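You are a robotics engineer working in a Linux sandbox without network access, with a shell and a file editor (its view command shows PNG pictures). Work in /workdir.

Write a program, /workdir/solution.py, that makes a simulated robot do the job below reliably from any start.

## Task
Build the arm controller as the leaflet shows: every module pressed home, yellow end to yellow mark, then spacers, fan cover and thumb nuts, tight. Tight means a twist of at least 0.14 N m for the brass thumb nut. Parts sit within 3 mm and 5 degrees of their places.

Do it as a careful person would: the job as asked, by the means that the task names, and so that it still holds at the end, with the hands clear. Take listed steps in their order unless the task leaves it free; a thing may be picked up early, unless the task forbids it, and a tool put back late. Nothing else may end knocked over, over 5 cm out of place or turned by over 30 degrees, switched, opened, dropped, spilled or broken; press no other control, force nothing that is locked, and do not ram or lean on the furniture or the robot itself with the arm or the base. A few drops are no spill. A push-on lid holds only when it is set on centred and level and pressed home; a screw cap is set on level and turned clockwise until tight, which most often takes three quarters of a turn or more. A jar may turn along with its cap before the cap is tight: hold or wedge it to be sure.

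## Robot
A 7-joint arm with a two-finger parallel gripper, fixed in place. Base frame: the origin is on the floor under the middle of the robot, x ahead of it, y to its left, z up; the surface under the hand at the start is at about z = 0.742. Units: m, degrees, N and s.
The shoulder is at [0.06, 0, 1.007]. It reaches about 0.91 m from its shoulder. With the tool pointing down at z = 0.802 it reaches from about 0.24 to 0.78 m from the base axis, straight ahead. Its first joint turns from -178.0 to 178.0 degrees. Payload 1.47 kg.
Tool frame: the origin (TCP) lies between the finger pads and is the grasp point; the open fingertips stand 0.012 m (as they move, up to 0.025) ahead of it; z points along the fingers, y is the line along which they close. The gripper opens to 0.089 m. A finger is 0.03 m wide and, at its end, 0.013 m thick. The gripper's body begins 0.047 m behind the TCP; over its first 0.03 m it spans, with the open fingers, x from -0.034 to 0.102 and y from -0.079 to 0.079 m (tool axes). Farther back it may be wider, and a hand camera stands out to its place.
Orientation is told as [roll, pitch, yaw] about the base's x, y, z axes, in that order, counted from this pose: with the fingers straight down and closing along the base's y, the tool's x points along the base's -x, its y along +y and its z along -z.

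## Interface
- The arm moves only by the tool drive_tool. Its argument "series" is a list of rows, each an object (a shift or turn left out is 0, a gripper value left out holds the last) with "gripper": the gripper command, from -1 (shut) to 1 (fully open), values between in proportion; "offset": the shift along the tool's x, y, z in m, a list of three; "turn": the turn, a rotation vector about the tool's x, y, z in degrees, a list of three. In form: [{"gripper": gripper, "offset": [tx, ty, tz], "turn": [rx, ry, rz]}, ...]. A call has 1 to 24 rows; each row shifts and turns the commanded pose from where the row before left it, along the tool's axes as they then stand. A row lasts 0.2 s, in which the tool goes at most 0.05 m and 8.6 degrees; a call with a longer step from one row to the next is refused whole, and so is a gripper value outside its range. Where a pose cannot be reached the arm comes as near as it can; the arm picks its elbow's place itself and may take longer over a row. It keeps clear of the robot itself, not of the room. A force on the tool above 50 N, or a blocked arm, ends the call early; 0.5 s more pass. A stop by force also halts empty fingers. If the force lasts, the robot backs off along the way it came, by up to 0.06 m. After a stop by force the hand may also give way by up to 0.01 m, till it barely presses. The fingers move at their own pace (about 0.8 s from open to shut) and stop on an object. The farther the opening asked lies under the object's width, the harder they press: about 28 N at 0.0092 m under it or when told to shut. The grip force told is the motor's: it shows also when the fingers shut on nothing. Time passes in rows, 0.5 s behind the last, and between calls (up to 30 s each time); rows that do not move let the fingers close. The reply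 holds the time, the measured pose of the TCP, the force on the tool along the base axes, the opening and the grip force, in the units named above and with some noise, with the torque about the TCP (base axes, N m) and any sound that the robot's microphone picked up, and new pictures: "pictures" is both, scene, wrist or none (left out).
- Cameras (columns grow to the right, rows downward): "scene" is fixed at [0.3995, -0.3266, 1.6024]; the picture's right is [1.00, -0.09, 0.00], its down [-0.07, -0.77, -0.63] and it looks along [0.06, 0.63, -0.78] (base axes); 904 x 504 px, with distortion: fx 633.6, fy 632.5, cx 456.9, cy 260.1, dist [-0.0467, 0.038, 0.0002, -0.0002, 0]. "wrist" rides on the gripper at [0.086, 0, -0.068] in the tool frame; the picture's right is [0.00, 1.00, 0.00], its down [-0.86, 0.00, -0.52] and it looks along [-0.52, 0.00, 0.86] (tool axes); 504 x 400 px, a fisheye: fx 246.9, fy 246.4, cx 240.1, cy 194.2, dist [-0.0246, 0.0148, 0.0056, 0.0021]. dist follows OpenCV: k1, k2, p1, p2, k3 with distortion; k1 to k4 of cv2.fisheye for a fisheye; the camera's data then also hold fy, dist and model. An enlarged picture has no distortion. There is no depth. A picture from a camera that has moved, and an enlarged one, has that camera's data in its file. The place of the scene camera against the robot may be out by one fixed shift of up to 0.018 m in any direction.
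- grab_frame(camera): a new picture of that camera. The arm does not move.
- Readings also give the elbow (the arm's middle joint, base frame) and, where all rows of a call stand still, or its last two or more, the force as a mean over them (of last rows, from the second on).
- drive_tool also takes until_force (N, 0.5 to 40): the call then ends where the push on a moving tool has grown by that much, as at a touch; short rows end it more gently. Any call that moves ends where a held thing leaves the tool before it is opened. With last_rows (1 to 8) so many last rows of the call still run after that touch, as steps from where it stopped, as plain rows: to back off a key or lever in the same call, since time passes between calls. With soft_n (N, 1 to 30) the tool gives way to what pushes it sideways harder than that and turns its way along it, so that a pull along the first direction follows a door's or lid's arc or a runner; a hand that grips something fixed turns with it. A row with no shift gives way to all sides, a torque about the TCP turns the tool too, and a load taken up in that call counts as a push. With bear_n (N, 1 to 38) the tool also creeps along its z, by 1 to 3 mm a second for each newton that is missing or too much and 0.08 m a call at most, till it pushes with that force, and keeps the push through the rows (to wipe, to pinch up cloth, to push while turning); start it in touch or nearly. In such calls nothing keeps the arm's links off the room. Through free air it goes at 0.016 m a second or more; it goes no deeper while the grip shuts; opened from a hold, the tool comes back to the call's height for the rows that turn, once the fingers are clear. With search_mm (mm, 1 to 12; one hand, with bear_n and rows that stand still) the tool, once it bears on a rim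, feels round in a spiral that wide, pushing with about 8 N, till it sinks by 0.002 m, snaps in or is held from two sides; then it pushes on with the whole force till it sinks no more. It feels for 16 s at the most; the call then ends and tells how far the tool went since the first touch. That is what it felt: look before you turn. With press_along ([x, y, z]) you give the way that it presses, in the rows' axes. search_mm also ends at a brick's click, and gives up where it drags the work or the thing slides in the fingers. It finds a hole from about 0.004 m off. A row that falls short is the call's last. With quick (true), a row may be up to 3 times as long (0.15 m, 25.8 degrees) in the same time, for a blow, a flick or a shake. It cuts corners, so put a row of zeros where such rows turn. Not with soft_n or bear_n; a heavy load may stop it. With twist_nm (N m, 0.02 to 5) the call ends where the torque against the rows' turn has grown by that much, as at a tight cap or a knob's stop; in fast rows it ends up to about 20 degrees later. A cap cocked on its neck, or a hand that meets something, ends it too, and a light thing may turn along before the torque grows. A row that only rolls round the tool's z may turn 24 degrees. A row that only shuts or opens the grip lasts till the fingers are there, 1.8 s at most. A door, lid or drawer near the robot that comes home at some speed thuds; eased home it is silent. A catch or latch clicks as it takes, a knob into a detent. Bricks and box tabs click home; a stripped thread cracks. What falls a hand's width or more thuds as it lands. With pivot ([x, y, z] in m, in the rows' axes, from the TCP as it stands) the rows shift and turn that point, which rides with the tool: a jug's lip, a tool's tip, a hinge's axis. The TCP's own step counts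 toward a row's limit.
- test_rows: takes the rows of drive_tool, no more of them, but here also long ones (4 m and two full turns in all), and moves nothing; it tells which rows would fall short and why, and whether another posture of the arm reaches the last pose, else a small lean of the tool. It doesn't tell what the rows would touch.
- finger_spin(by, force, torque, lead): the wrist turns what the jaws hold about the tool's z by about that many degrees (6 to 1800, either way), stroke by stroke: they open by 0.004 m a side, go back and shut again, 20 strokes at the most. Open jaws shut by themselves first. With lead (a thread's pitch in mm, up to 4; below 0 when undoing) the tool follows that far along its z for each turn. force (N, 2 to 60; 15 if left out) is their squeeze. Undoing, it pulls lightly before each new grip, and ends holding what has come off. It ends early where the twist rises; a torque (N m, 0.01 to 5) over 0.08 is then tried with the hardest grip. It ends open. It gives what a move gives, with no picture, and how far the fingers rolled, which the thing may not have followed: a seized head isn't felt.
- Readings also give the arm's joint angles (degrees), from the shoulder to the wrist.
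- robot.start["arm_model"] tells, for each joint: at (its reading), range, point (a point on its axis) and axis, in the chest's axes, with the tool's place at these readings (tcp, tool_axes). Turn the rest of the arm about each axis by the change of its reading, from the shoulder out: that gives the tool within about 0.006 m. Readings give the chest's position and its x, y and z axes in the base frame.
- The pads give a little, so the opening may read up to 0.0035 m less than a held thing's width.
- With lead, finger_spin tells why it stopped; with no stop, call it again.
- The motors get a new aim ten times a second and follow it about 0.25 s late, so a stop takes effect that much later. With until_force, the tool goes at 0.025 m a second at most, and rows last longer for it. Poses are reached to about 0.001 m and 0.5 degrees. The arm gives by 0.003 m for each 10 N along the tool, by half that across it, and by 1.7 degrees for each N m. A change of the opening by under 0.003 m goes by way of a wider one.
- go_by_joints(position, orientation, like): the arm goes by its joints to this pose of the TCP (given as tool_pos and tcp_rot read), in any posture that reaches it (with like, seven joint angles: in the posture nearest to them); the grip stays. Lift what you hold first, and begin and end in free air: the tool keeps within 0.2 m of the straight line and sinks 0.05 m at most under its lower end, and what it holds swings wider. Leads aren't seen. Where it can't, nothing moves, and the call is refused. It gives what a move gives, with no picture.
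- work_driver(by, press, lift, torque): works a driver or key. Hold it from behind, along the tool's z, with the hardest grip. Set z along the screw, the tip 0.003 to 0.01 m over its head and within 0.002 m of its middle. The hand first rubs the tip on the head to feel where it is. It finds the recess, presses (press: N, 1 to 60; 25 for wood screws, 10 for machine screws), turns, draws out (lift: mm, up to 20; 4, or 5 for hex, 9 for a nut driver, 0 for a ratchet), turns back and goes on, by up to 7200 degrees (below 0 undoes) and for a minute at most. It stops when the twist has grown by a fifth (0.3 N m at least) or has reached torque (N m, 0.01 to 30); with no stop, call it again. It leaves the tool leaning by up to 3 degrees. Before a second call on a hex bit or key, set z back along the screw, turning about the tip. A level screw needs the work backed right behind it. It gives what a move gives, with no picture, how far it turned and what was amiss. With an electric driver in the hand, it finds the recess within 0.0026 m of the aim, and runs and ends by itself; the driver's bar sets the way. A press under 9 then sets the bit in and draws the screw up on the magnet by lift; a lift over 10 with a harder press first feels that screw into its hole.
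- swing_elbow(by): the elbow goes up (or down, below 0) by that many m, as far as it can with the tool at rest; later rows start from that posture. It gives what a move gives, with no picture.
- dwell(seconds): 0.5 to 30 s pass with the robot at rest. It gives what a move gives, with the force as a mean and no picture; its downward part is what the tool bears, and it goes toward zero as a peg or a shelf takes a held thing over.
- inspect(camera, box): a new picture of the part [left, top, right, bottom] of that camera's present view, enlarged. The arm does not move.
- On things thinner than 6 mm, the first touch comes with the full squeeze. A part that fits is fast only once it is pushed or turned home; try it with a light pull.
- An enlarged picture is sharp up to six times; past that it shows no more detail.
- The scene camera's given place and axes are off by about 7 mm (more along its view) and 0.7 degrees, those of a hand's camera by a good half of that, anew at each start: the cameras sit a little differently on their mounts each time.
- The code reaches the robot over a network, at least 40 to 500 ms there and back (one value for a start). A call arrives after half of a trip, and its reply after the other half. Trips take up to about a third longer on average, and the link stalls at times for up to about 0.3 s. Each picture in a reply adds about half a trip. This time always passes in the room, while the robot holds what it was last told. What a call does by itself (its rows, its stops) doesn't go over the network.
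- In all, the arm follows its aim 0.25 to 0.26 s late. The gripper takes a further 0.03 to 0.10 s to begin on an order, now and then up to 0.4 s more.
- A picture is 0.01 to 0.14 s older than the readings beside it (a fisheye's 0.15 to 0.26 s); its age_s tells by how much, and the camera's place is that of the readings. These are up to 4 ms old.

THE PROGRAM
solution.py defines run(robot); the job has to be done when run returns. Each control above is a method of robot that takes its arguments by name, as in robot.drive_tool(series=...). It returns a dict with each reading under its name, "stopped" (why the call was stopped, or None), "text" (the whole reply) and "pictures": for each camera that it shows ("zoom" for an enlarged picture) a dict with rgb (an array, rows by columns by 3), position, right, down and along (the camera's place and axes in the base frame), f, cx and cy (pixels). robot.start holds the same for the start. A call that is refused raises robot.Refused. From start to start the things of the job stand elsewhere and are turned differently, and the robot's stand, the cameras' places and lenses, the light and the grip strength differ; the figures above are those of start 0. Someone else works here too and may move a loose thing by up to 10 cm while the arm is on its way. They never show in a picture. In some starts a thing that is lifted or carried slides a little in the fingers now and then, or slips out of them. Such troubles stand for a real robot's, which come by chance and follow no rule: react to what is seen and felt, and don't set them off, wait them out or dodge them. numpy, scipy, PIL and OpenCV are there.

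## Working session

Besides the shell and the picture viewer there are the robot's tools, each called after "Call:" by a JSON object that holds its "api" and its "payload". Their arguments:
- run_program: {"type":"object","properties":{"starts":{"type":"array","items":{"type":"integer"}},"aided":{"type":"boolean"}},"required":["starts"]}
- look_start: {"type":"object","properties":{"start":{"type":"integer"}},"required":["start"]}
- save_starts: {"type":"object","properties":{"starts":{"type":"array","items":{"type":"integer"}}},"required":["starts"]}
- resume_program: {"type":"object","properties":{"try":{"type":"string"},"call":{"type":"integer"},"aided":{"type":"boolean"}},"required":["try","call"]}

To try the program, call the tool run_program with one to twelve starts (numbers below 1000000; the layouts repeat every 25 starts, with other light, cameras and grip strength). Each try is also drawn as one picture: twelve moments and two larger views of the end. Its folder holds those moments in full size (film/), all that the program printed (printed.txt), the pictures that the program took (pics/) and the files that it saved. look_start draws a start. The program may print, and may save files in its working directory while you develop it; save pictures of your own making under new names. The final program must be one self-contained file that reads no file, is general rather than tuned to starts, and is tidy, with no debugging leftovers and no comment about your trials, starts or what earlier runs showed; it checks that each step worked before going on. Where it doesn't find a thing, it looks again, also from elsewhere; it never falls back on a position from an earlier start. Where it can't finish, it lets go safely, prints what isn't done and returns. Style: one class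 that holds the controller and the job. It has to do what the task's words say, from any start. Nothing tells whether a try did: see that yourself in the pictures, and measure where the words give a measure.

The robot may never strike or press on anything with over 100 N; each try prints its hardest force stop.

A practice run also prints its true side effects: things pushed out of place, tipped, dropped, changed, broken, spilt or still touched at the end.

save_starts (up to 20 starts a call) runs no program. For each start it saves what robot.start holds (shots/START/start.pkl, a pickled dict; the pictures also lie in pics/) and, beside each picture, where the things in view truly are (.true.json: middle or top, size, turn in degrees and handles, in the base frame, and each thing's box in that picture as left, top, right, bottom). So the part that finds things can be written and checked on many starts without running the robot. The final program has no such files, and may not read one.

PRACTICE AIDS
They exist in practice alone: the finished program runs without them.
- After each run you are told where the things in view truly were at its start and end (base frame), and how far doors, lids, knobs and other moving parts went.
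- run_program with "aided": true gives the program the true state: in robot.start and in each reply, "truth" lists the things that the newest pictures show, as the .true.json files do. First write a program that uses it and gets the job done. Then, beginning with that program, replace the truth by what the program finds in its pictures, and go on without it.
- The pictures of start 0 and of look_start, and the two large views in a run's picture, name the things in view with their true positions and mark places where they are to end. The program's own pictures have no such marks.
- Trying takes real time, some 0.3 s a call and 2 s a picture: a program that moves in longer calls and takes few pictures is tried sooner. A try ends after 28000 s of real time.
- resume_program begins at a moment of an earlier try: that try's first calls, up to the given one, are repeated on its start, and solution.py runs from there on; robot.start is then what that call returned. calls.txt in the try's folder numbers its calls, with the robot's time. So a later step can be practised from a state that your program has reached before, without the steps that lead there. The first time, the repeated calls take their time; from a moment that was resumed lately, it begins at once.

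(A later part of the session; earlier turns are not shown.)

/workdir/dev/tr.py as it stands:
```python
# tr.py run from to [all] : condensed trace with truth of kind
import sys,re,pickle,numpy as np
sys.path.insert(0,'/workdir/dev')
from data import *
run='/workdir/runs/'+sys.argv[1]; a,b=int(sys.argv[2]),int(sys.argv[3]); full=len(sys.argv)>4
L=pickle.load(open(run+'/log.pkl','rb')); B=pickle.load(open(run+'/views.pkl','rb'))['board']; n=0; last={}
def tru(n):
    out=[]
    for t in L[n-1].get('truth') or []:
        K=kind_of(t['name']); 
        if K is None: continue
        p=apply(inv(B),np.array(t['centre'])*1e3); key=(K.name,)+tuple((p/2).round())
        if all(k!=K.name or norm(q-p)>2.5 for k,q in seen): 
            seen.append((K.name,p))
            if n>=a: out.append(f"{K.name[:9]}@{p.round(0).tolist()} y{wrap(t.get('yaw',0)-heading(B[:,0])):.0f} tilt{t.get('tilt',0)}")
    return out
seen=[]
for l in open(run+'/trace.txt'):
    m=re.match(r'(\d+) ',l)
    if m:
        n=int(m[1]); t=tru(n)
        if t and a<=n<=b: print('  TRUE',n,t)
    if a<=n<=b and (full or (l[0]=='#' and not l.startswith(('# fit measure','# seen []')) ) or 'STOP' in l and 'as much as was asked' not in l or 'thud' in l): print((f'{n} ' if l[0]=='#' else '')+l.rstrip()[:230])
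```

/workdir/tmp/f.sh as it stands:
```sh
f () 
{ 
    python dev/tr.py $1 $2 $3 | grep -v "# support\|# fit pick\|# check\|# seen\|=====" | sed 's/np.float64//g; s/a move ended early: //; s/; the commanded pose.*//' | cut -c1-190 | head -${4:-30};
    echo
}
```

View /workdir/tmp/m.png

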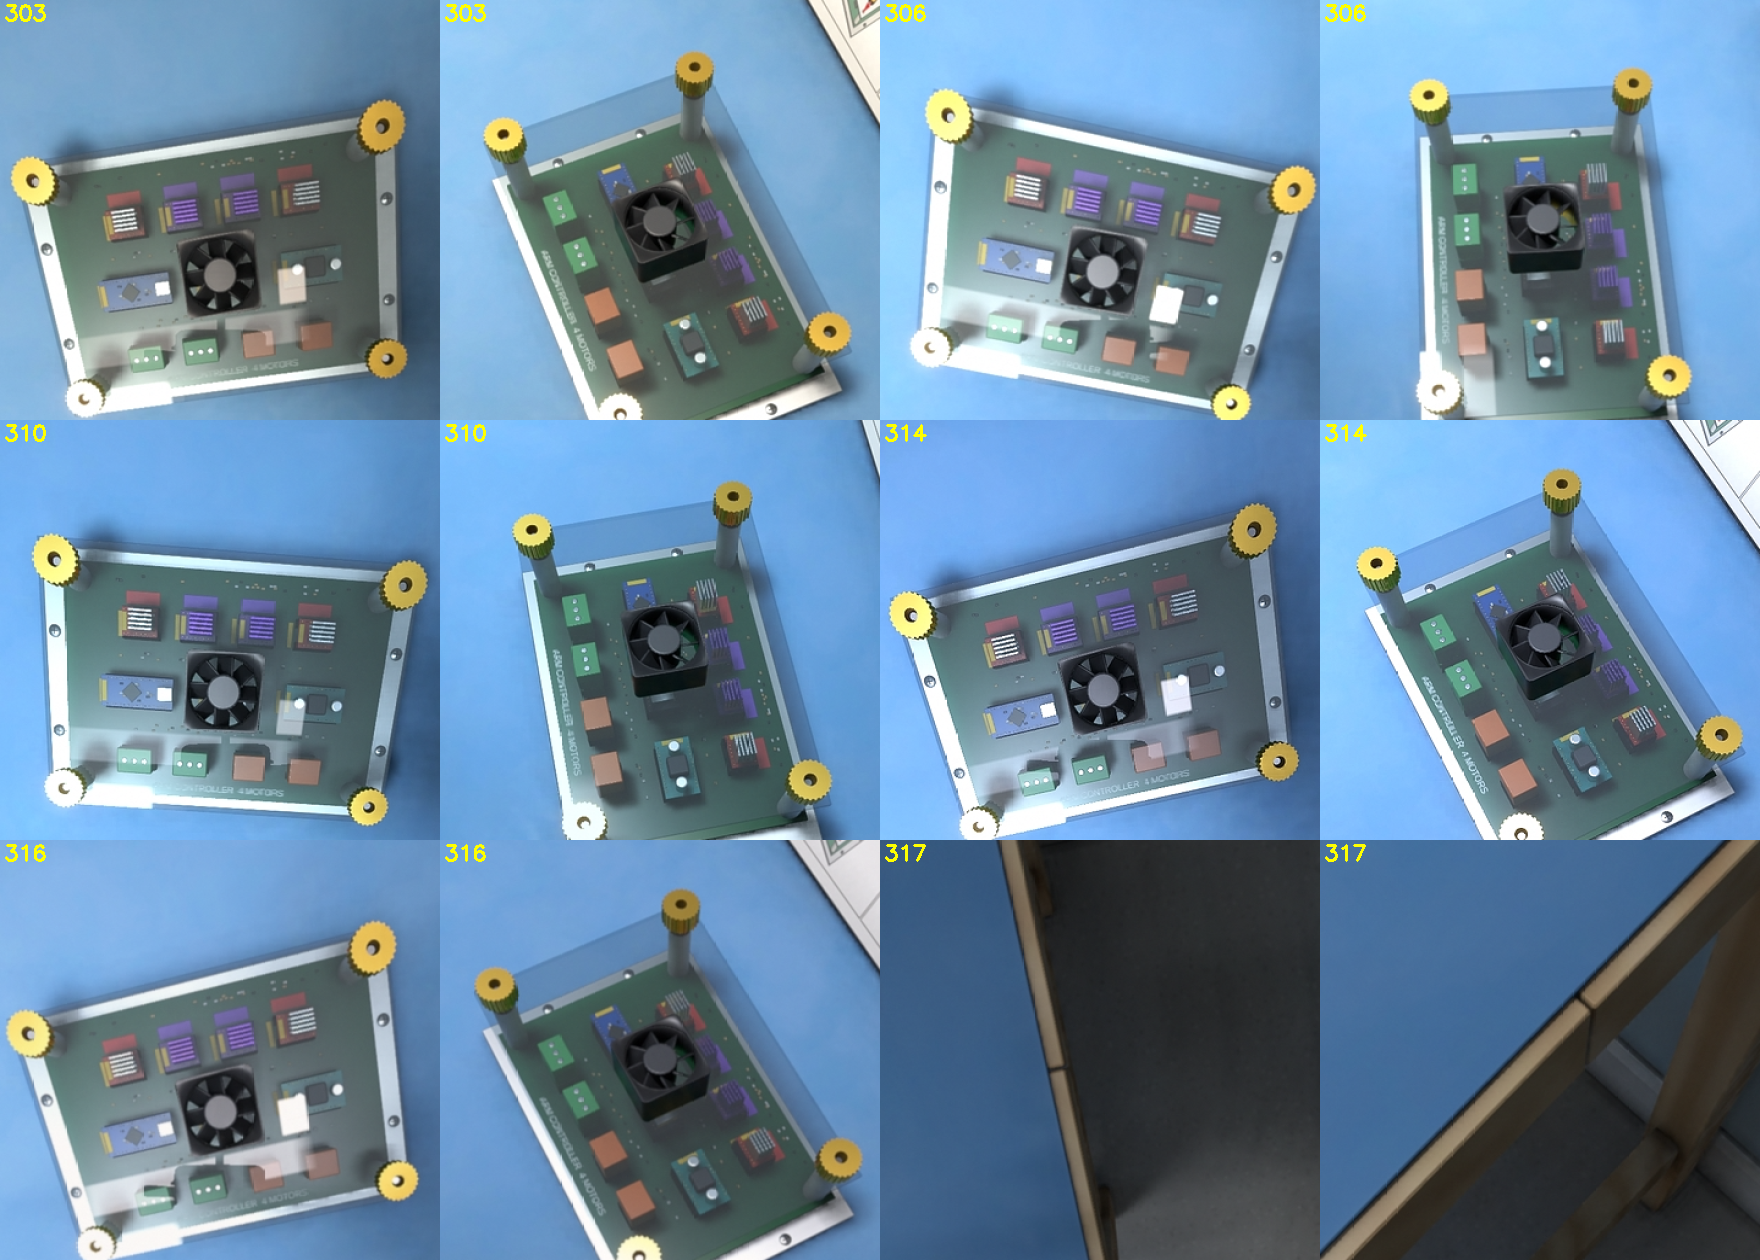

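Call:
{"api": "run_program", "payload": {"starts": [319,322,326,333,339], "aided": true}}

```text
start 319: the program ran to its end; ended at 3000 s after 1331 calls; force stops 0; side effects: none; picture: runs/030_start319/film.png
truly, at the start (base frame, m): white cover spacer middle [0.393, 0.626, 0.758], turned 50.0 degrees; white cover spacer middle [0.367, 0.544, 0.758], turned 147.0 degrees; white cover spacer middle [0.294, 0.531, 0.758], turned 34.0 degrees; white cover spacer middle [0.381, 0.419, 0.758], turned -140.0 degrees; clear fan cover middle [0.237, 0.381, 0.753], turned 45.0 degrees; red driver module middle [0.276, 0.218, 0.753], turned 171.0 degrees; purple driver module middle [0.534, 0.293, 0.753], turned -30.0 degrees; purple driver module middle [0.435, 0.37, 0.753], turned -21.0 degrees; red driver module middle [0.57, 0.274, 0.753], turned -135.0 degrees; blue processor stick middle [0.588, 0.106, 0.749], turned -100.0 degrees; black radio module middle [0.673, 0.162, 0.749], turned 111.0 degrees; teal power module middle [0.644, 0.088, 0.752], turned 70.0 degrees; orange relay middle [0.579, 0.011, 0.753], turned -162.0 degrees; orange relay middle [0.542, 0.047, 0.753], turned -153.0 degrees; green terminal plug middle [0.624, 0.179, 0.752], turned 107.0 degrees; green terminal plug middle [0.416, 0.05, 0.752], turned -35.0 degrees
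truly, at the end (base frame, m): white cover spacer middle [0.305, 0.274, 0.769], turned -153.0 degrees; white cover spacer middle [0.511, 0.232, 0.769], turned 59.0 degrees; white cover spacer middle [0.43, 0.15, 0.769], turned 45.0 degrees; white cover spacer middle [0.387, 0.356, 0.769], turned -64.0 degrees; clear fan cover middle [0.409, 0.253, 0.796], turned 135.0 degrees; red driver module middle [0.398, 0.315, 0.767], turned -45.0 degrees; purple driver module middle [0.446, 0.266, 0.767], turned -45.0 degrees; purple driver module middle [0.422, 0.291, 0.767], turned -45.0 degrees; red driver module middle [0.47, 0.243, 0.767], turned -45.0 degrees; blue processor stick middle [0.37, 0.288, 0.763], turned -45.0 degrees; black radio module middle [0.409, 0.249, 0.763], turned -45.0 degrees; teal power module middle [0.446, 0.212, 0.765], turned -45.0 degrees; orange relay middle [0.415, 0.186, 0.766], turned 135.0 degrees; orange relay middle [0.391, 0.21, 0.766], turned -45.0 degrees; green terminal plug middle [0.341, 0.26, 0.765], turned 135.0 degrees; green terminal plug middle [0.366, 0.235, 0.765], turned -45.0 degrees
1 purple driver None ok ['the purple driver did not come up in the fin'] calls 94-197
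The controller is built.
drops 4 recovered 4
done 20 t 2999.5 cpu 633

start 322: the program ran to its end; ended at 4072 s after 1549 calls; force stops 0; side effects: none; picture: runs/030_start322/film.png
truly, at the start (base frame, m): white cover spacer middle [0.654, 0.289, 0.758], turned 160.0 degrees; white cover spacer middle [0.542, 0.143, 0.758], turned 40.0 degrees; white cover spacer middle [0.305, -0.067, 0.758], turned 85.0 degrees; white cover spacer middle [0.264, 0.055, 0.758], turned -68.0 degrees; clear fan cover middle [0.441, 0.24, 0.753], turned 87.0 degrees; red driver module middle [0.278, -0.135, 0.753], turned -68.0 degrees; purple driver module middle [0.383, -0.294, 0.753], turned 99.0 degrees; purple driver module middle [0.543, -0.159, 0.753], turned -118.0 degrees; red driver module middle [0.409, -0.146, 0.753], turned -74.0 degrees; blue processor stick middle [0.497, -0.269, 0.749], turned 96.0 degrees; black radio module middle [0.345, -0.2, 0.749], turned 97.0 degrees; teal power module middle [0.28, -0.213, 0.752], turned -54.0 degrees; orange relay middle [0.412, -0.241, 0.753], turned 38.0 degrees; orange relay middle [0.418, -0.197, 0.753], turned -84.0 degrees; green terminal plug middle [0.464, -0.209, 0.752], turned -46.0 degrees; green terminal plug middle [0.495, -0.133, 0.752], turned 143.0 degrees
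truly, at the end (base frame, m): white cover spacer middle [0.36, 0.078, 0.769], turned -168.0 degrees; white cover spacer middle [0.36, -0.099, 0.769], turned 52.0 degrees; white cover spacer middle [0.476, 0.078, 0.769], turned 77.0 degrees; white cover spacer middle [0.476, -0.098, 0.769], turned -73.0 degrees; clear fan cover middle [0.419, -0.011, 0.796], turned 90.0 degrees; red driver module middle [0.454, -0.061, 0.767], turned -90.0 degrees; purple driver module middle [0.454, 0.007, 0.767], turned -90.0 degrees; purple driver module middle [0.454, -0.027, 0.767], turned -90.0 degrees; red driver module middle [0.454, 0.041, 0.767], turned -90.0 degrees; blue processor stick middle [0.415, 0.042, 0.763], turned -90.0 degrees; black radio module middle [0.415, -0.013, 0.763], turned -90.0 degrees; teal power module middle [0.415, -0.065, 0.765], turned -90.0 degrees; orange relay middle [0.375, -0.028, 0.766], turned 90.0 degrees; orange relay middle [0.375, -0.062, 0.766], turned 90.0 degrees; green terminal plug middle [0.375, 0.008, 0.765], turned -90.0 degrees; green terminal plug middle [0.375, 0.042, 0.765], turned 90.0 degrees
0 red driver None ok ['the red driver has slipped.', 'a move ended early: stopped in row 6: the he'] calls 57-213
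1 purple driver hover ok ['the fingers met something on their way to th', 'the fingers met something on their way to th'] calls 213-425
2 purple driver None ok ['the purple driver has slid off its seat.'] calls 425-621
8 orange relay None ok ['a move ended early: stopped in row 11: the h'] calls 873-996
14 spacer None ok ['the spacer has slipped.'] calls 1225-1345
16 thumb nut hover FAILED ['the thumb nut has slipped.'] calls 1455-1547
Giving up: a nut neither comes tight nor comes off.
Not fitted: thumb nut, thumb nut, thumb nut, thumb nut
drops 3 recovered 2
done 16 t 4071.4 cpu 894

start 326: the program ran to its end; ended at 2947 s after 1162 calls; force stops 0; side effects: none; picture: runs/030_start326/film.png
truly, at the start (base frame, m): white cover spacer middle [0.366, 0.202, 0.758], turned -129.0 degrees; white cover spacer middle [0.311, 0.595, 0.758], turned -64.0 degrees; white cover spacer middle [0.266, 0.28, 0.758], turned 71.0 degrees; white cover spacer middle [0.224, 0.54, 0.758], turned -11.0 degrees; clear fan cover middle [0.271, 0.426, 0.753], turned 45.0 degrees; red driver module middle [0.334, 0.22, 0.753], turned -54.0 degrees; purple driver module middle [0.73, 0.145, 0.753], turned 133.0 degrees; purple driver module middle [0.663, 0.08, 0.753], turned -160.0 degrees; red driver module middle [0.473, 0.099, 0.753], turned 104.0 degrees; blue processor stick middle [0.699, 0.22, 0.749], turned -65.0 degrees; black radio module middle [0.627, 0.175, 0.749], turned 19.0 degrees; teal power module middle [0.562, 0.205, 0.752], turned 127.0 degrees; orange relay middle [0.525, 0.021, 0.753], turned 42.0 degrees; orange relay middle [0.608, 0.304, 0.753], turned 22.0 degrees; green terminal plug middle [0.839, 0.291, 0.752], turned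 -52.0 degrees; green terminal plug middle [0.605, 0.231, 0.752], turned 177.0 degrees
truly, at the end (base frame, m): white cover spacer middle [0.423, 0.392, 0.769], turned -95.0 degrees; white cover spacer middle [0.341, 0.31, 0.769], turned -168.0 degrees; white cover spacer middle [0.548, 0.268, 0.769], turned -39.0 degrees; white cover spacer middle [0.466, 0.185, 0.769], turned -57.0 degrees; clear fan cover middle [0.444, 0.289, 0.796], turned 135.0 degrees; red driver module middle [0.433, 0.35, 0.767], turned -45.0 degrees; purple driver module middle [0.482, 0.302, 0.767], turned -45.0 degrees; purple driver module middle [0.457, 0.326, 0.767], turned -45.0 degrees; red driver module middle [0.505, 0.278, 0.766], turned -45.0 degrees; blue processor stick middle [0.405, 0.323, 0.763], turned -45.0 degrees; black radio module middle [0.444, 0.284, 0.763], turned -45.0 degrees; teal power module middle [0.481, 0.248, 0.765], turned -45.0 degrees; orange relay middle [0.451, 0.221, 0.766], turned 135.0 degrees; orange relay middle [0.427, 0.245, 0.766], turned -45.0 degrees; green terminal plug middle [0.401, 0.271, 0.765], turned -45.0 degrees; green terminal plug middle [0.377, 0.295, 0.765], turned 135.0 degrees
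6 blue processor None ok ['the blue processor is not where it was.'] calls 305-372
16 thumb nut hover ok ['a move ended early: stopped in row 6: the he'] calls 789-920
The controller is built.
drops 4 recovered 4
done 20 t 2947.1 cpu 396

start 333: the program ran to its end; ended at 3053 s after 1352 calls; force stops 0; side effects: none; picture: runs/030_start333/film.png
truly, at the start (base frame, m): white cover spacer middle [0.432, 0.62, 0.758], turned -139.0 degrees; white cover spacer middle [0.322, 0.572, 0.758], turned -69.0 degrees; white cover spacer middle [0.378, 0.391, 0.758], turned -109.0 degrees; white cover spacer middle [0.567, 0.217, 0.758], turned -124.0 degrees; clear fan cover middle [0.249, 0.422, 0.753], turned 49.0 degrees; red driver module middle [0.529, 0.369, 0.753], turned -85.0 degrees; purple driver module middle [0.68, 0.129, 0.753], turned 95.0 degrees; purple driver module middle [0.415, 0.157, 0.753], turned -59.0 degrees; red driver module middle [0.594, 0.049, 0.753], turned -72.0 degrees; blue processor stick middle [0.595, 0.176, 0.749], turned 152.0 degrees; black radio module middle [0.384, 0.204, 0.749], turned -11.0 degrees; teal power module middle [0.804, 0.238, 0.752], turned -101.0 degrees; orange relay middle [0.555, 0.099, 0.753], turned 20.0 degrees; orange relay middle [0.439, 0.109, 0.753], turned -143.0 degrees; green terminal plug middle [0.542, 0.14, 0.752], turned -162.0 degrees; green terminal plug middle [0.752, 0.151, 0.752], turned -157.0 degrees
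truly, at the end (base frame, m): white cover spacer middle [0.341, 0.31, 0.769], turned 129.0 degrees; white cover spacer middle [0.466, 0.185, 0.769], turned -172.0 degrees; white cover spacer middle [0.423, 0.392, 0.769], turned -108.0 degrees; white cover spacer middle [0.548, 0.268, 0.769], turned -150.0 degrees; clear fan cover middle [0.444, 0.289, 0.796], turned -45.0 degrees; red driver module middle [0.433, 0.35, 0.766], turned -45.0 degrees; purple driver module middle [0.482, 0.302, 0.767], turned -45.0 degrees; purple driver module middle [0.458, 0.326, 0.767], turned -45.0 degrees; red driver module middle [0.506, 0.278, 0.766], turned -45.0 degrees; blue processor stick middle [0.405, 0.323, 0.763], turned -45.0 degrees; black radio module middle [0.444, 0.284, 0.763], turned -45.0 degrees; teal power module middle [0.481, 0.247, 0.765], turned -45.0 degrees; orange relay middle [0.451, 0.221, 0.766], turned -45.0 degrees; orange relay middle [0.426, 0.245, 0.766], turned -45.0 degrees; green terminal plug middle [0.377, 0.295, 0.765], turned 135.0 degrees; green terminal plug middle [0.401, 0.271, 0.765], turned 135.0 degrees
1 purple driver None ok ['the purple driver did not come up in the fin'] calls 91-161
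9 green plug board ok ['a move ended early: stopped in row 1: the he'] calls 509-649
14 spacer None ok ['a move ended early: stopped in row 1: the he'] calls 826-967
19 thumb nut board ok ['the thumb nut has slipped.'] calls 1231-1351
The controller is built.
drops 5 recovered 5
done 20 t 3053.2 cpu 877

start 339: the program ran to its end; ended at 3422 s after 1454 calls; force stops 0; side effects: none; picture: runs/030_start339/film.png
truly, at the start (base frame, m): white cover spacer middle [0.461, 0.578, 0.758], turned 108.0 degrees; white cover spacer middle [0.602, 0.351, 0.758], turned 152.0 degrees; white cover spacer middle [0.599, 0.393, 0.758], turned 39.0 degrees; white cover spacer middle [0.567, 0.372, 0.758], turned 69.0 degrees; clear fan cover middle [0.31, 0.457, 0.753], turned 32.0 degrees; red driver module middle [0.706, 0.055, 0.753], turned -52.0 degrees; purple driver module middle [0.778, 0.239, 0.753], turned -137.0 degrees; purple driver module middle [0.571, 0.428, 0.753], turned -41.0 degrees; red driver module middle [0.647, 0.19, 0.753], turned 172.0 degrees; blue processor stick middle [0.482, 0.139, 0.749], turned 127.0 degrees; black radio module middle [0.881, 0.234, 0.749], turned 126.0 degrees; teal power module middle [0.729, 0.101, 0.752], turned -77.0 degrees; orange relay middle [0.746, 0.153, 0.753], turned -76.0 degrees; orange relay middle [0.542, 0.116, 0.753], turned 132.0 degrees; green terminal plug middle [0.649, 0.135, 0.752], turned 44.0 degrees; green terminal plug middle [0.511, 0.419, 0.752], turned -171.0 degrees
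truly, at the end (base frame, m): white cover spacer middle [0.412, 0.31, 0.769], turned 66.0 degrees; white cover spacer middle [0.536, 0.185, 0.769], turned 145.0 degrees; white cover spacer middle [0.618, 0.268, 0.769], turned -38.0 degrees; white cover spacer middle [0.494, 0.392, 0.769], turned 84.0 degrees; clear fan cover middle [0.514, 0.289, 0.796], turned -45.0 degrees; red driver module middle [0.504, 0.35, 0.767], turned -45.0 degrees; purple driver module middle [0.552, 0.302, 0.766], turned -45.0 degrees; purple driver module middle [0.528, 0.326, 0.766], turned -45.0 degrees; red driver module middle [0.576, 0.278, 0.767], turned -45.0 degrees; blue processor stick middle [0.476, 0.323, 0.763], turned -45.0 degrees; black radio module middle [0.515, 0.284, 0.763], turned -45.0 degrees; teal power module middle [0.552, 0.247, 0.765], turned -45.0 degrees; orange relay middle [0.497, 0.245, 0.766], turned 135.0 degrees; orange relay middle [0.521, 0.221, 0.766], turned 135.0 degrees; green terminal plug middle [0.472, 0.271, 0.765], turned 135.0 degrees; green terminal plug middle [0.448, 0.295, 0.765], turned 135.0 degrees
0 red driver None ok ['a move ended early: stopped in row 11: the h', 'a move ended early: stopped in row 20: the h'] calls 56-182
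10 green plug None ok ['the green plug has slipped.'] calls 717-804
12 spacer None ok ['a move ended early: stopped in row 6: the he'] calls 840-911
15 fan cover any ok ['the fan cover has slipped.'] calls 1013-1088
19 thumb nut hover FAILED ['the thumb nut has slipped.'] calls 1344-1452
Giving up: a nut neither comes tight nor comes off.
Not fitted: thumb nut
drops 3 recovered 2
done 19 t 3422.1 cpu 1032
```

```bash
cd /workdir; for r in 030_start322 030_start339; do tail -32 runs/$r/trace.txt | grep -v "# support\|# fit" | cut -c1-330; echo; done; grep -h "finger_spin by=-" runs/0[23]*/trace.txt | cut -c1-330
```

```text
# seen ['thumb nut@[-54.0, 118.0] y95 m0.91 t1.41']
1525 go_by_joints  t3784.1 [497.5, -24.3, 837.6] [-0.3, 45.1, -74.5] gap 28.1
1526 dwell  t3785.6 [497.3, -24.0, 837.6] [-0.4, 45.0, -74.6] gap 28.1
1527 inspect box=[161, 37, 316, 192]
1528 go_by_joints  t3788.2 [498.0, -23.7, 897.5] [-0.3, 45.0, -74.6] gap 28.1
1529 go_by_joints  t3794.6 [394.0, 150.6, 898.2] [0.0, 45.0, 135.9] gap 28.1
1530 go_by_joints  t3796.0 [394.4, 150.8, 837.9] [0.1, 45.0, 135.9] gap 28.1
1531 dwell  t3797.5 [394.4, 150.7, 837.9] [0.0, 45.0, 135.9] gap 28.1
1532 inspect box=[163, 38, 317, 192]
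# vote 2.25 [-87.0, 51.0, 54.0] thumb nut@[-88.0, 58.0] y110 m0.94 t1.10 q0.94
# board search ('thumb nut@[-88.0, 58.0] y110 m0.94 t1.10', 'z47.0', 'q0.94')
1533 go_by_joints  t3811.2 [476.8, 77.3, 871.4] [0.0, 0.0, 49.5] gap 28.1 cpu10.3
1534 drive series=1 g=31.5 t3812.8 [476.6, 77.6, 871.4] [0.0, 0.0, 49.6] gap 31.8
1535 dwell  t3814.3 [476.6, 77.6, 871.4] [0.0, 0.0, 49.6] gap 31.8
1536 inspect box=[160, 121, 317, 278]
1537 drive series=2 t3816.5 [477.0, 78.8, 845.5] [0.0, 0.1, 40.9] gap 31.8
1538 drive series=3 until_force=5 t3818.9 [478.5, 79.1, 821.7] [0.0, 0.1, 41.0] gap 31.8
1539 drive series=2 until_force=5 t3820.3 [475.7, 78.1, 821.8] [0.0, 0.1, 41.0] gap 31.8
1540 drive series=1 g=0.0 t3821.7 [476.0, 78.0, 822.0] [0.0, 0.1, 41.0] gap 22.0
1541 drive series=1 until_force=12 t3823.2 [476.4, 78.1, 821.7] [0.1, 0.0, 41.1] gap 22.0 F[3.0, 0.2, 0.3] STOP stopped in row 1: the force on the tool changed by as much as was asked
1542 finger_spin by=-1440 force=20 torque=0.44 lead=-1 t3893.9 [475.8, 77.9, 824.8] [0.0, -0.3, -19.1] gap 33.2 ['fingers rolled: -1020.0', 'strokes: 6']
1543 finger_spin by=-1440 force=20 torque=0.44 lead=-1 t3957.2 [475.7, 77.8, 826.5] [0.1, -0.4, -19.3] gap 32.4 ['fingers rolled: -720.0', 'strokes: 5']
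1544 finger_spin by=-1440 force=20 torque=0.44 lead=-1 t4020.6 [477.4, 78.0, 828.2] [0.5, -0.3, -19.3] gap 32.4 ['fingers rolled: -720.0', 'strokes: 5']
1545 finger_spin by=-1440 force=20 torque=0.44 lead=-1 t4066.8 [476.6, 77.1, 827.0] [0.7, -0.3, -33.0] gap 32.6 STOP it turns too hard, or the strokes slip, at about 0.32 N m ['fingers rolled: -317.0', 'strokes: 4']
1546 drive series=1 g=39.6 t4068.2 [476.6, 77.1, 827.0] [0.7, -0.3, -33.0] gap 39.9
1547 drive series=4 t4070.0 [476.8, 77.6, 876.7] [0.7, -0.3, -33.0] gap 39.9
# RESULT 16 thumb nut hover False ['the thumb nut has slipped.', 'the thumb nut has slipped.']
1548 drive series=2 t4071.4 [474.2, 77.8, 941.4] [0.7, -0.4, -33.0] gap 39.9
# real 3121 cpu 894

1430 inspect box=[161, 34, 316, 188]
# seen []
1431 go_by_joints  t3168.2 [452.8, 212.6, 836.2] [-0.1, 45.1, -63.3] gap 28.0
1432 dwell  t3169.2 [452.5, 212.7, 836.3] [-0.2, 45.1, -63.3] gap 28.0
1433 inspect box=[162, 34, 316, 189]
1434 go_by_joints  t3173.1 [364.5, 170.0, 827.9] [11.1, -18.1, -127.9] gap 28.0
1435 go_by_joints  t3176.5 [296.9, 297.2, 836.5] [-0.3, 45.1, -173.3] gap 28.0
1436 dwell  t3177.5 [297.2, 297.2, 836.7] [-0.2, 45.1, -173.3] gap 28.0
1437 inspect box=[162, 35, 316, 189]
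# vote 2.44 [-93.0, -63.0, 51.0] thumb nut@[-88.0, -58.0] y-104 m0.92 t1.07 q0.92
# board search ('thumb nut@[-88.0, -58.0] y-104 m0.92 t1.07', 'z47.0', 'q0.92')
1438 go_by_joints  t3190.4 [412.1, 309.1, 872.0] [0.0, 0.0, 76.2] gap 28.0 cpu10.4
1439 drive series=1 g=31.5 t3191.6 [411.9, 309.1, 871.9] [0.0, 0.0, 76.0] gap 32.3
1440 dwell  t3192.7 [411.9, 309.1, 871.9] [0.0, 0.0, 76.0] gap 32.3
1441 inspect box=[160, 122, 319, 280]
1442 drive series=2 t3193.8 [411.1, 309.2, 847.1] [0.0, 0.1, 66.5] gap 32.3
1443 drive series=3 until_force=5 t3195.7 [411.6, 309.2, 823.7] [-0.1, 0.0, 66.6] gap 32.3
1444 drive series=2 until_force=5 t3196.6 [411.5, 309.3, 821.6] [-0.1, 0.0, 66.6] gap 32.3
1445 drive series=1 g=0.0 t3197.8 [411.2, 309.4, 821.7] [0.0, 0.0, 66.6] gap 21.0 F[-2.2, 1.3, -0.3]
1446 drive series=1 until_force=12 t3198.9 [411.2, 309.3, 821.9] [0.0, 0.0, 66.6] gap 21.0 STOP stopped in row 1: the force on the tool changed by as much as was asked
1447 finger_spin by=-1440 force=20 torque=0.44 lead=-1 t3229.6 [411.6, 310.1, 822.7] [0.1, -0.2, -89.9] gap 32.1 STOP it turns too hard, or the strokes slip, at about 0.33 N m ['fingers rolled: -365.0', 'strokes: 4']
1448 finger_spin by=-1440 force=20 torque=0.44 lead=-1 t3296.9 [410.8, 309.1, 825.2] [-0.8, -0.1, 60.0] gap 34.2 ['fingers rolled: -870.0', 'strokes: 6']
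1449 finger_spin by=-1440 force=20 torque=0.44 lead=-1 t3381.1 [411.0, 310.0, 827.4] [1.1, -0.9, -88.3] gap 32.8 STOP it turns too hard, or the strokes slip, at about 0.33 N m ['fingers rolled: -789.0', 'strokes: 7']
1450 finger_spin by=-1440 force=20 torque=0.44 lead=-1 t3418.9 [411.9, 310.0, 828.0] [-0.7, -0.7, 18.6] gap 32.8 STOP it turns too hard, or the strokes slip, at about 0.33 N m ['fingers rolled: -303.0', 'strokes: 4']
1451 drive series=1 g=39.8 t3419.8 [411.9, 309.9, 828.0] [-0.7, -0.7, 18.6] gap 40.1
1452 drive series=4 t3421.2 [412.4, 310.9, 877.4] [-0.7, -0.8, 18.6] gap 40.1
# RESULT 19 thumb nut hover False ['the thumb nut has slipped.', 'the thumb nut has slipped.']
1453 drive series=2 t3422.1 [411.6, 310.5, 942.7] [-0.7, -0.8, 18.6] gap 40.1
# real 3088 cpu 1032

1194 finger_spin by=-1440 force=20 torque=0.44 lead=-1 t2589.2 [500.6, 220.9, 815.5] [-0.4, 0.5, 9.3] gap 33.4 ['stops so far: 1, the hardest at 50 N', 'fingers rolled: -900.0', 'strokes: 6']
1195 finger_spin by=-1440 force=20 torque=0.44 lead=-1 t2659.1 [500.1, 220.7, 818.7] [-0.9, 0.3, 39.3] gap 32.4 ['stops so far: 1, the hardest at 50 N', 'fingers rolled: -930.0', 'strokes: 6']
1196 finger_spin by=-1440 force=20 torque=0.44 lead=-1 t2702.8 [499.9, 221.4, 825.1] [-0.9, -0.1, 39.5] gap 20.7 STOP it has come off its thread and is still held ['stops so far: 1, the hardest at 50 N', 'fingers rolled: -540.0', 'strokes: 4']
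1077 finger_spin by=-1440 force=20 torque=0.44 lead=-1 t2096.8 [511.7, 231.1, 827.6] [-0.1, 0.2, 20.4] gap 20.7 STOP it has come off its thread and is still held ['fingers rolled: -310.0', 'strokes: 2']
1506 finger_spin by=-1440 force=20 torque=0.44 lead=-1 t3594.1 [475.3, 78.6, 824.0] [-0.1, 1.2, -16.6] gap 32.5 ['fingers rolled: -1000.0', 'strokes: 6']
1507 finger_spin by=-1440 force=20 torque=0.44 lead=-1 t3657.3 [477.3, 77.2, 826.1] [-0.7, 1.6, -16.1] gap 32.5 ['fingers rolled: -720.0', 'strokes: 5']
1508 finger_spin by=-1440 force=20 torque=0.44 lead=-1 t3720.4 [476.2, 78.2, 828.0] [-0.9, 1.3, -16.2] gap 32.5 ['fingers rolled: -720.0', 'strokes: 5']
1509 finger_spin by=-1440 force=20 torque=0.44 lead=-1 t3747.3 [477.7, 80.3, 830.3] [-1.2, -1.0, -107.3] gap 0.2 STOP the grip shut on nothing ['mean force: [-0.18, -0.22, 1.35]', 'fingers rolled: -134.0', 'strokes: 2']
1542 finger_spin by=-1440 force=20 torque=0.44 lead=-1 t3893.9 [475.8, 77.9, 824.8] [0.0, -0.3, -19.1] gap 33.2 ['fingers rolled: -1020.0', 'strokes: 6']
1543 finger_spin by=-1440 force=20 torque=0.44 lead=-1 t3957.2 [475.7, 77.8, 826.5] [0.1, -0.4, -19.3] gap 32.4 ['fingers rolled: -720.0', 'strokes: 5']
1544 finger_spin by=-1440 force=20 torque=0.44 lead=-1 t4020.6 [477.4, 78.0, 828.2] [0.5, -0.3, -19.3] gap 32.4 ['fingers rolled: -720.0', 'strokes: 5']
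1545 finger_spin by=-1440 force=20 torque=0.44 lead=-1 t4066.8 [476.6, 77.1, 827.0] [0.7, -0.3, -33.0] gap 32.6 STOP it turns too hard, or the strokes slip, at about 0.32 N m ['fingers rolled: -317.0', 'strokes: 4']
847 finger_spin by=-1440 force=20 torque=0.44 lead=-1 t1667.9 [422.9, 391.8, 824.9] [-0.1, -0.3, 51.3] gap 31.7 ['fingers rolled: -1030.0', 'strokes: 6']
848 finger_spin by=-1440 force=20 torque=0.44 lead=-1 t1730.1 [422.6, 391.9, 828.0] [-0.5, -0.5, 61.2] gap 33.7 ['fingers rolled: -730.0', 'strokes: 5']
849 finger_spin by=-1440 force=20 torque=0.44 lead=-1 t1774.8 [422.6, 391.9, 833.9] [-0.3, -0.7, 61.0] gap 22.0 STOP it has come off its thread and is still held ['fingers rolled: -360.0', 'strokes: 5']
1132 finger_spin by=-1440 force=20 torque=0.44 lead=-1 t2763.5 [340.7, 310.6, 827.4] [0.2, -0.1, 18.0] gap 20.9 STOP it has come off its thread and is still held ['fingers rolled: -280.0', 'strokes: 2']
1115 finger_spin by=-1440 force=20 torque=0.44 lead=-1 t2238.3 [547.9, 267.4, 826.5] [0.0, 0.0, 24.7] gap 21.0 STOP it has come off its thread and is still held ['fingers rolled: -310.0', 'strokes: 2']
1315 finger_spin by=-1440 force=20 torque=0.44 lead=-1 t2652.1 [536.8, 185.3, 827.4] [-0.2, -0.1, 12.4] gap 20.7 STOP it has come off its thread and is still held ['fingers rolled: -171.0', 'strokes: 3']
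1412 finger_spin by=-1440 force=20 torque=0.44 lead=-1 t3002.5 [412.1, 309.9, 824.1] [0.4, -0.2, 21.5] gap 32.0 ['fingers rolled: -1030.0', 'strokes: 6']
1413 finger_spin by=-1440 force=20 torque=0.44 lead=-1 t3077.8 [411.4, 309.7, 826.0] [0.3, 0.1, 49.8] gap 33.5 ['fingers rolled: -930.0', 'strokes: 6']
1414 finger_spin by=-1440 force=20 torque=0.44 lead=-1 t3137.1 [410.5, 309.8, 828.6] [-0.1, -0.3, 59.2] gap 32.8 ['fingers rolled: -730.0', 'strokes: 5']
1415 finger_spin by=-1440 force=20 torque=0.44 lead=-1 t3138.6 [410.2, 309.8, 830.3] [-0.1, -0.2, 59.3] gap 0.1 STOP the grip shut on nothing ['mean force: [0.33, -0.34, 3.28]', 'fingers rolled: 0.0', 'strokes: 0']
1447 finger_spin by=-1440 force=20 torque=0.44 lead=-1 t3229.6 [411.6, 310.1, 822.7] [0.1, -0.2, -89.9] gap 32.1 STOP it turns too hard, or the strokes slip, at about 0.33 N m ['fingers rolled: -365.0', 'strokes: 4']
1448 finger_spin by=-1440 force=20 torque=0.44 lead=-1 t3296.9 [410.8, 309.1, 825.2] [-0.8, -0.1, 60.0] gap 34.2 ['fingers rolled: -870.0', 'strokes: 6']
1449 finger_spin by=-1440 force=20 torque=0.44 lead=-1 t3381.1 [411.0, 310.0, 827.4] [1.1, -0.9, -88.3] gap 32.8 STOP it turns too hard, or the strokes slip, at about 0.33 N m ['fingers rolled: -789.0', 'strokes: 7']
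1450 finger_spin by=-1440 force=20 torque=0.44 lead=-1 t3418.9 [411.9, 310.0, 828.0] [-0.7, -0.7, 18.6] gap 32.8 STOP it turns too hard, or the strokes slip, at about 0.33 N m ['fingers rolled: -303.0', 'strokes: 4']
```

```bash
cd /workdir; for r in 030_start319 030_start333; do grep -B14 -A1 -m1 "did not come up" runs/$r/trace.txt | cut -c1-200; echo; done; grep -B16 -m1 "slid off" runs/030_start322/trace.txt | cut -c1-260
```

```text
98 go_by_joints  t162.8 [436.2, 369.9, 828.7] [0.0, -0.1, 159.0] gap 17.9
99 drive series=1 g=20.4 t164.1 [436.1, 370.0, 828.8] [0.0, -0.1, 159.1] gap 20.3
100 dwell  t165.3 [436.1, 370.0, 828.8] [0.0, -0.1, 159.1] gap 20.3
101 inspect box=[163, 118, 316, 270]
# fit pick purple driver q0.88 [0.01, -0.0, -0.28, 0.0, -0.0, -0.01]
# support 0.94
# support 0.98
102 drive series=1 t166.3 [437.5, 371.3, 802.5] [0.0, -0.1, 159.1] gap 20.3
103 drive series=3 until_force=5 t168.4 [437.5, 368.6, 776.6] [0.0, -0.1, 159.1] gap 20.3
104 drive series=2 until_force=5 t169.4 [435.1, 370.4, 779.3] [0.0, -0.1, 159.1] gap 20.3
105 drive series=2 until_force=5 t170.4 [436.7, 369.9, 778.2] [0.0, -0.1, 159.1] gap 20.3
106 drive series=1 g=0.0 t171.7 [436.7, 370.0, 778.3] [0.0, -0.1, 159.1] gap 0.0
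107 drive series=1 g=7.0 t172.7 [436.7, 370.0, 778.3] [0.0, -0.1, 159.1] gap 8.1
108 drive series=4 t174.1 [437.8, 368.9, 828.6] [-0.1, 0.0, 159.0] gap 8.1
# !!!!! the purple driver did not come up in the fingers as it should 
109 drive series=1 until_force=20 t175.3 [436.9, 369.7, 841.7] [0.0, -0.1, 159.1] gap 8.1

# seen ['orange re@[124.0, -131.0] y81 m0.86 t1.23', 'black rad@[18.0, -102.0] y34 m0.81 t1.01', 'purple dr@[72.0, -114.0] y-14 m0.87 t1.18', 'thumb nut@[-33.0, -141.0] y46 m0.94 t1.44']
95 go_by_joints  t148.9 [415.3, 155.6, 828.8] [0.2, 0.1, 121.1] gap 17.4 cpu1.4
96 drive series=1 g=20.4 t150.2 [415.2, 155.6, 828.7] [0.2, 0.1, 121.1] gap 20.4
97 dwell  t151.2 [415.2, 155.6, 828.7] [0.2, 0.1, 121.1] gap 20.4
98 inspect box=[155, 121, 307, 273]
# fit pick purple driver q0.66 [0.01, 0.42, 0.88, -0.0, -0.0, 0.0]
# support 0.97
# support 0.95
99 drive series=1 t152.2 [415.8, 155.6, 804.5] [0.3, 0.1, 121.1] gap 20.4
100 drive series=3 until_force=5 t154.2 [415.8, 155.0, 777.5] [0.2, 0.1, 121.1] gap 20.4
101 drive series=2 until_force=5 t155.2 [415.8, 155.0, 779.6] [0.2, 0.1, 121.1] gap 20.4
102 drive series=1 g=0.0 t156.2 [416.2, 156.0, 779.6] [0.2, 0.1, 121.1] gap 0.0
103 drive series=1 g=7.0 t157.2 [416.2, 155.9, 779.6] [0.2, 0.1, 121.1] gap 7.9
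104 drive series=4 t158.6 [415.4, 155.8, 831.9] [0.1, 0.1, 121.2] gap 7.9
# !!!!! the purple driver did not come up in the fingers as it should 
105 drive series=1 until_force=20 t159.6 [414.6, 155.9, 841.7] [0.2, 0.1, 121.1] gap 7.9

553 drive series=1 until_force=12 t1374.2 [345.4, -278.2, 788.8] [-0.1, 0.0, 96.1] gap 10.4
554 drive series=3 t1375.8 [345.7, -278.4, 842.9] [0.0, 0.0, 96.2] gap 10.4
555 drive series=24 t1381.7 [451.5, -58.9, 842.3] [0.2, -0.1, -109.2] gap 10.4
556 drive series=3 t1383.3 [453.2, -29.0, 843.3] [0.2, -0.1, -90.2] gap 10.4
557 dwell  t1384.8 [453.3, -29.0, 843.2] [0.2, -0.1, -89.8] gap 10.4
558 inspect box=[172, 177, 303, 307]
# fit measure_grip purple driver q0.93 [-0.25, 0.19, 0.21, 0.05, 1.05, 0.31]
# fit measure_grip purple driver q0.82 [-0.1, 0.19, 1.41, 0.05, -1.95, 0.33]
# fit measure_grip purple driver q0.69 [0.37, 0.21, 0.7, 0.05, -4.56, 0.09]
# fit measure_grip purple driver q0.61 [0.33, 0.24, -0.18, 0.08, -1.97, 0.02]
559 drive series=1 until_force=2.5 t1388.3 [451.1, -28.7, 797.6] [0.1, -0.1, -89.8] gap 10.4
560 drive series=2 until_force=5 t1389.8 [451.4, -28.7, 797.8] [0.1, -0.1, -89.8] gap 10.4 F[-2.5, -0.1, -0.6] STOP stopped in row 2: the force on the tool changed by as much as was asked
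# miss [-2.55, 0.46, 5.77]
561 drive series=1 until_force=20 t1391.6 [451.6, -28.8, 792.3] [-0.1, 0.0, -89.8] gap 10.4 STOP stopped in row 1: the force on the tool changed by as much as was asked
# sunk [-2.48, 0.43, 0.28] False
562 drive series=3 bear_n=25 search_mm=3 t1401.0 [443.6, -24.2, 791.9] [0.6, -0.2, -90.0] gap 10.4 F[1.9, -2.3, 7.8] ['mean force: [-1.9, -0.26, 7.74]', 'the tool went since the first touch: [-0.0079, 0.0044, -0.0001]']
# !!!!! the purple driver has slid off its seat 
```

```bash
cd /workdir; grep "# miss" runs/0{24,25,29,30}*/trace.txt | python -c "
import sys,numpy as np
R=[(l.split('/')[1],eval(l[l.index('['):])) for l in sys.stdin]
m=np.array([np.hypot(*r[1][:2]) for r in R]); print(len(m),np.percentile(m,[50,90,99]))
print([r for r,x in zip(R,m) if x>.7])
"; . tmp/f.sh; f 030_start322 213 425 40
```

```text
392 [0.42337906 0.9681321  1.46238719]
[('024_start20', [-0.87, -0.16, 9.48]), ('024_start20', [0.71, -0.79, 9.99]), ('024_start20', [0.77, 0.19, 9.18]), ('024_start20', [0.39, -0.67, 10.08]), ('024_start20', [0.15, 0.85, 9.08]), ('024_start20', [0.49, 1.04, 44.41]), ('024_start20', [0.74, 0.15, 43.74]), ('024_start20', [-0.3, 1.04, 9.04]), ('024_start201', [-0.02, -0.95, 9.75]), ('024_start201', [-0.48, 1.42, 8.61]), ('024_start201', [0.91, -0.97, 9.8]), ('024_start201', [0.96, -0.42, 9.07]), ('024_start204', [0.08, 0.94, 9.02]), ('024_start204', [-0.07, -0.72, 9.08]), ('024_start204', [0.04, 0.99, 8.92]), ('024_start204', [0.8, 0.51, 43.61]), ('024_start204', [1.09, 0.39, 43.72]), ('024_start204', [0.92, 0.35, 12.71]), ('024_start204', [0.74, -0.9, 9.84]), ('024_start207', [-0.55, 0.67, 8.39]), ('024_start207', [-0.46, -0.87, 9.67]), ('024_start207', [0.73, -0.9, 8.9]), ('024_start207', [-0.47, 0.77, 45.2]), ('024_start207', [-0.87, -0.21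, 11.87]), ('024_start207', [-0.5, 0.86, 9.1]), ('024_start207', [0.65, -0.39, 9.12]), ('024_start21', [0.82, -0.62, 9.8]), ('024_start21', [0.11, 0.95, 10.23]), ('024_start21', [-0.7, 0.08, 9.07]), ('024_start21', [1.12, -0.92, 12.88]), ('024_start21', [1.06, 0.53, 10.23]), ('024_start212', [0.42, -0.98, 9.16]), ('024_start212', [-0.75, -0.39, 43.84]), ('024_start212', [-0.92, 0.23, 44.03]), ('024_start212', [-0.72, -0.64, 9.92]), ('025_start238', [-0.61, -0.46, 9.37]), ('025_start238', [0.69, 0.18, 8.47]), ('025_start240', [-0.49, 0.6, 9.44]), ('025_start240', [0.84, -0.4, 9.42]), ('025_start240', [0.76, 0.05, 9.42]), ('025_start240', [0.47, -0.57, 8.61]), ('025_start240', [-0.76, 0.31, 9.25]), ('025_start240', [-0.55, 0.61, 45.25]), ('025_start240', [-0.66, 0.32, 10.24]), ('025_start240', [-0.64, -0.32, 8.48]), ('025_start244', [0.85, -0.17, 8.87]), ('025_start244', [-0.81, -0.08, 8.63]), ('025_start244', [0.34, 0.65, 8.96]), ('025_start245', [-0.14, 0.76, 9.52]), ('025_start245', [0.4, -0.88, 10.17]), ('025_start245', [-0.26, 0.85, 9.78]), ('025_start245', [-0.22, 0.73, 9.31]), ('025_start245', [-0.55, -1.45, 9.53]), ('025_start245', [-1.01, 0.69, 9.72]), ('025_start245', [1.0, 0.11, 8.59]), ('025_start245', [-0.72, 0.03, 9.04]), ('025_start245', [0.85, -0.34, 8.52]), ('025_start245', [-0.8, -0.96, 9.84]), ('025_start245', [0.72, 0.1, 44.66]), ('025_start245', [-0.87, 0.06, 44.91]), ('025_start245', [0.47, 0.63, 11.68]), ('025_start245', [-0.52, 0.59, 9.14]), ('025_start245', [-0.83, -0.06, 8.81]), ('025_start245', [0.05, 1.11, 9.66]), ('025_start247', [0.52, 0.77, 9.79]), ('025_start247', [-0.69, 0.26, 11.76]), ('025_start248', [0.43, -0.61, 45.44]), ('025_start248', [-0.83, -0.85, 44.62]), ('029_start303', [-1.22, 0.51, 9.78]), ('029_start303', [-0.76, -0.6, 9.27]),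 ('029_start303', [-0.12, -0.72, 8.91]), ('029_start303', [-0.71, -0.03, 44.5]), ('029_start303', [-0.51, 0.7, 44.48]), ('029_start303', [-0.24, -0.88, 8.8]), ('029_start303', [0.61, -0.61, 9.18]), ('029_start306', [-0.47, -0.54, 9.24]), ('029_start306', [-0.3, -0.7, 8.99]), ('029_start306', [0.71, -0.19, 8.81]), ('029_start306', [0.88, -0.54, 9.44]), ('029_start310', [-0.73, -0.12, 8.94]), ('029_start310', [0.48, 0.57, 44.47]), ('029_start310', [0.62, 0.34, 43.87]), ('029_start310', [0.79, 0.5, 8.93]), ('029_start314', [-0.08, -0.88, 8.09]), ('029_start314', [-0.96, -0.05, 8.94]), ('029_start314', [0.73, -0.15, 8.68]), ('029_start314', [0.24, 1.0, 44.55]), ('029_start314', [-0.87, -0.78, 44.96]), ('029_start314', [0.32, 1.14, 45.11]), ('029_start316', [-0.22, 0.69, 8.94]), ('029_start316', [-0.74, -0.48, 9.1]), ('029_start316', [-1.17, 0.59, 9.2]), ('030_start319', [1.0, -0.19, 11.2]), ('030_start319', [1.46, -0.05, 9.37]), ('030_start319', [-0.65, -0.36, 9.36]), ('030_start319', [-1.02, -0.07, 9.99]), ('030_start319', [0.41, -1.2, 9.83]), ('030_start319', [-0.4, -0.59, 9.28]), ('030_start319', [0.91, 0.07, 43.76]), ('030_start319', [-0.86, -1.16, 44.16]), ('030_start319', [0.14, 1.06, 10.22]), ('030_start319', [-0.29, 0.7, 10.68]), ('030_start322', [-2.55, 0.46, 5.77]), ('030_start322', [-0.11, 1.04, 8.66]), ('030_start322', [0.69, 0.21, 10.11]), ('030_start322', [-1.07, -0.31, 43.81]), ('030_start322', [0.64, -0.3, 12.43]), ('030_start326', [-0.51, 0.7, 9.58]), ('030_start326', [0.22, 0.85, 44.08]), ('030_start326', [0.57, -0.69, 44.3]), ('030_start326', [0.66, 0.24, 12.15]), ('030_start326', [-1.04, 1.05, 6.78]), ('030_start333', [0.37, -0.83, 8.82]), ('030_start333', [-0.24, -0.8, 9.85]), ('030_start339', [0.43, -0.76, 9.21]), ('030_start339', [0.76, -0.44, 8.72]),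 ('030_start339', [0.68, 0.33, 44.55]), ('030_start339', [-0.21, -0.73, 12.23])]
213 # fit seated red driver q0.85 [0.1, -0.46, 0.91, -0.71, 0.86, 0.28]
213 # fit seated red driver q0.84 [0.12, -0.47, -0.64, -0.55, 0.42, 0.35]
213 # fit seated red driver q0.80 [0.2, -1.05, -1.89, -4.56, -1.32, 0.37]
213 # RESULT 0 red driver None True ['the red driver has slipped.', 'stopped in row 6: the he']
  TRUE 224 ['purple dr@[149.0, 126.0, 9.0] y-29 tilt1']
  TRUE 225 ['purple dr@[147.0, 125.0, 65.0] y-29 tilt1']
  TRUE 226 ['purple dr@[-17.0, 38.0, 64.0] y-0 tilt1']
228 # INJECT hover [-14.0, 36.0, 49.0]
  TRUE 229 ['purple dr@[-29.0, 27.0, 15.0] y-99 tilt115']
  TRUE 230 ['purple dr@[-29.0, 32.0, 15.0] y-97 tilt117']
231 # !!!!! the purple driver has slipped
253 # vote 2.74 [-33.0, 30.0, 6.0] purple dr@[-28.0, 29.0] y-94 up-0.44 m0.88 t1.02 q0.88
253 # board search ('purple dr@[-28.0, 29.0] y-94 up-0.44 m0.88 t1.02', 'z13.0', 'q0.88')
253 # moving purple dr@[-28.0, 29.0] y-94 up-0.44 m0.88 t1.02 [-92.0, 71.0, 1.0, 2.0, 7.0, 7.0, 0.0] room 1 w 23 fall 3.7 up 1.00
261 # !!!!! the fingers met something on their way to the purple driver
282 # vote 2.72 [-33.0, 30.0, 3.0] purple dr@[-28.0, 29.0] y-93 up-0.52 m0.96 t1.09 q0.96
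282 # board search ('purple dr@[-28.0, 29.0] y-93 up-0.52 m0.96 t1.09', 'z14.0', 'q0.96')
282 # moving purple dr@[-28.0, 29.0] y-93 up-0.52 m0.96 t1.09 [-98.0, 67.0, -5.0, 2.0, 7.0, 6.0, 1.0] room 2 w 22 fall 6.3 up 1.00
290 # !!!!! the fingers met something on their way to the purple driver
311 # vote 2.74 [-33.0, 30.0, 3.0] purple dr@[-28.0, 29.0] y-94 up-0.54 m0.94 t1.07 q0.94
311 # board search ('purple dr@[-28.0, 29.0] y-94 up-0.54 m0.94 t1.07', 'z15.0', 'q0.94')
311 # moving purple dr@[-28.0, 29.0] y-94 up-0.54 m0.94 t1.07 [-89.0, 67.0, -4.0, 2.0, 8.0, 7.0, 1.0] room 2 w 23 fall 1.3 up 0.84
  TRUE 322 ['purple dr@[-29.0, 29.0, 24.0] y-95 tilt123']
  TRUE 323 ['purple dr@[-32.0, 28.0, 78.0] y-95 tilt123']
  TRUE 324 ['purple dr@[-20.0, 26.0, 69.0] y-114 tilt73']
  TRUE 325 ['purple dr@[160.0, 126.0, 65.0] y-140 tilt36']
  TRUE 326 ['purple dr@[161.0, 126.0, 25.0] y-140 tilt36']
  TRUE 327 ['purple dr@[163.0, 126.0, 2.0] y-140 tilt36']
  TRUE 328 ['purple dr@[152.0, 140.0, -4.0] y-139 tilt102']
338 # board search None
349 # studied purple dr@[152.0, 140.0] y-139 up-0.21 m0.97 t1.13 q0.97 z0.6 ['purp']
349 # moving purple dr@[152.0, 140.0] y-139 up-0.21 m0.97 t1.13 [73.0, -6.0, 14.0, -4.0, 3.0, 4.0, 0.0] room 5 w 21 fall 1.8 up 1.00
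  TRUE 359 ['purple dr@[152.0, 140.0, 5.0] y-139 tilt102']
  TRUE 360 ['purple dr@[145.0, 140.0, 60.0] y-139 tilt102']
  TRUE 361 ['purple dr@[270.0, 163.0, 69.0] y-116 tilt32']
  TRUE 362 ['purple dr@[269.0, 164.0, 26.0] y-116 tilt33']
  TRUE 363 ['purple dr@[269.0, 163.0, 4.0] y-116 tilt31']
  TRUE 364 ['purple dr@[249.0, 169.0, -4.0] y-107 tilt102']
374 # board search None
390 # studied purple dr@[284.0, -35.0] y-171 m0.96 t1.07 q0.96 z0.0 ['purp']
```

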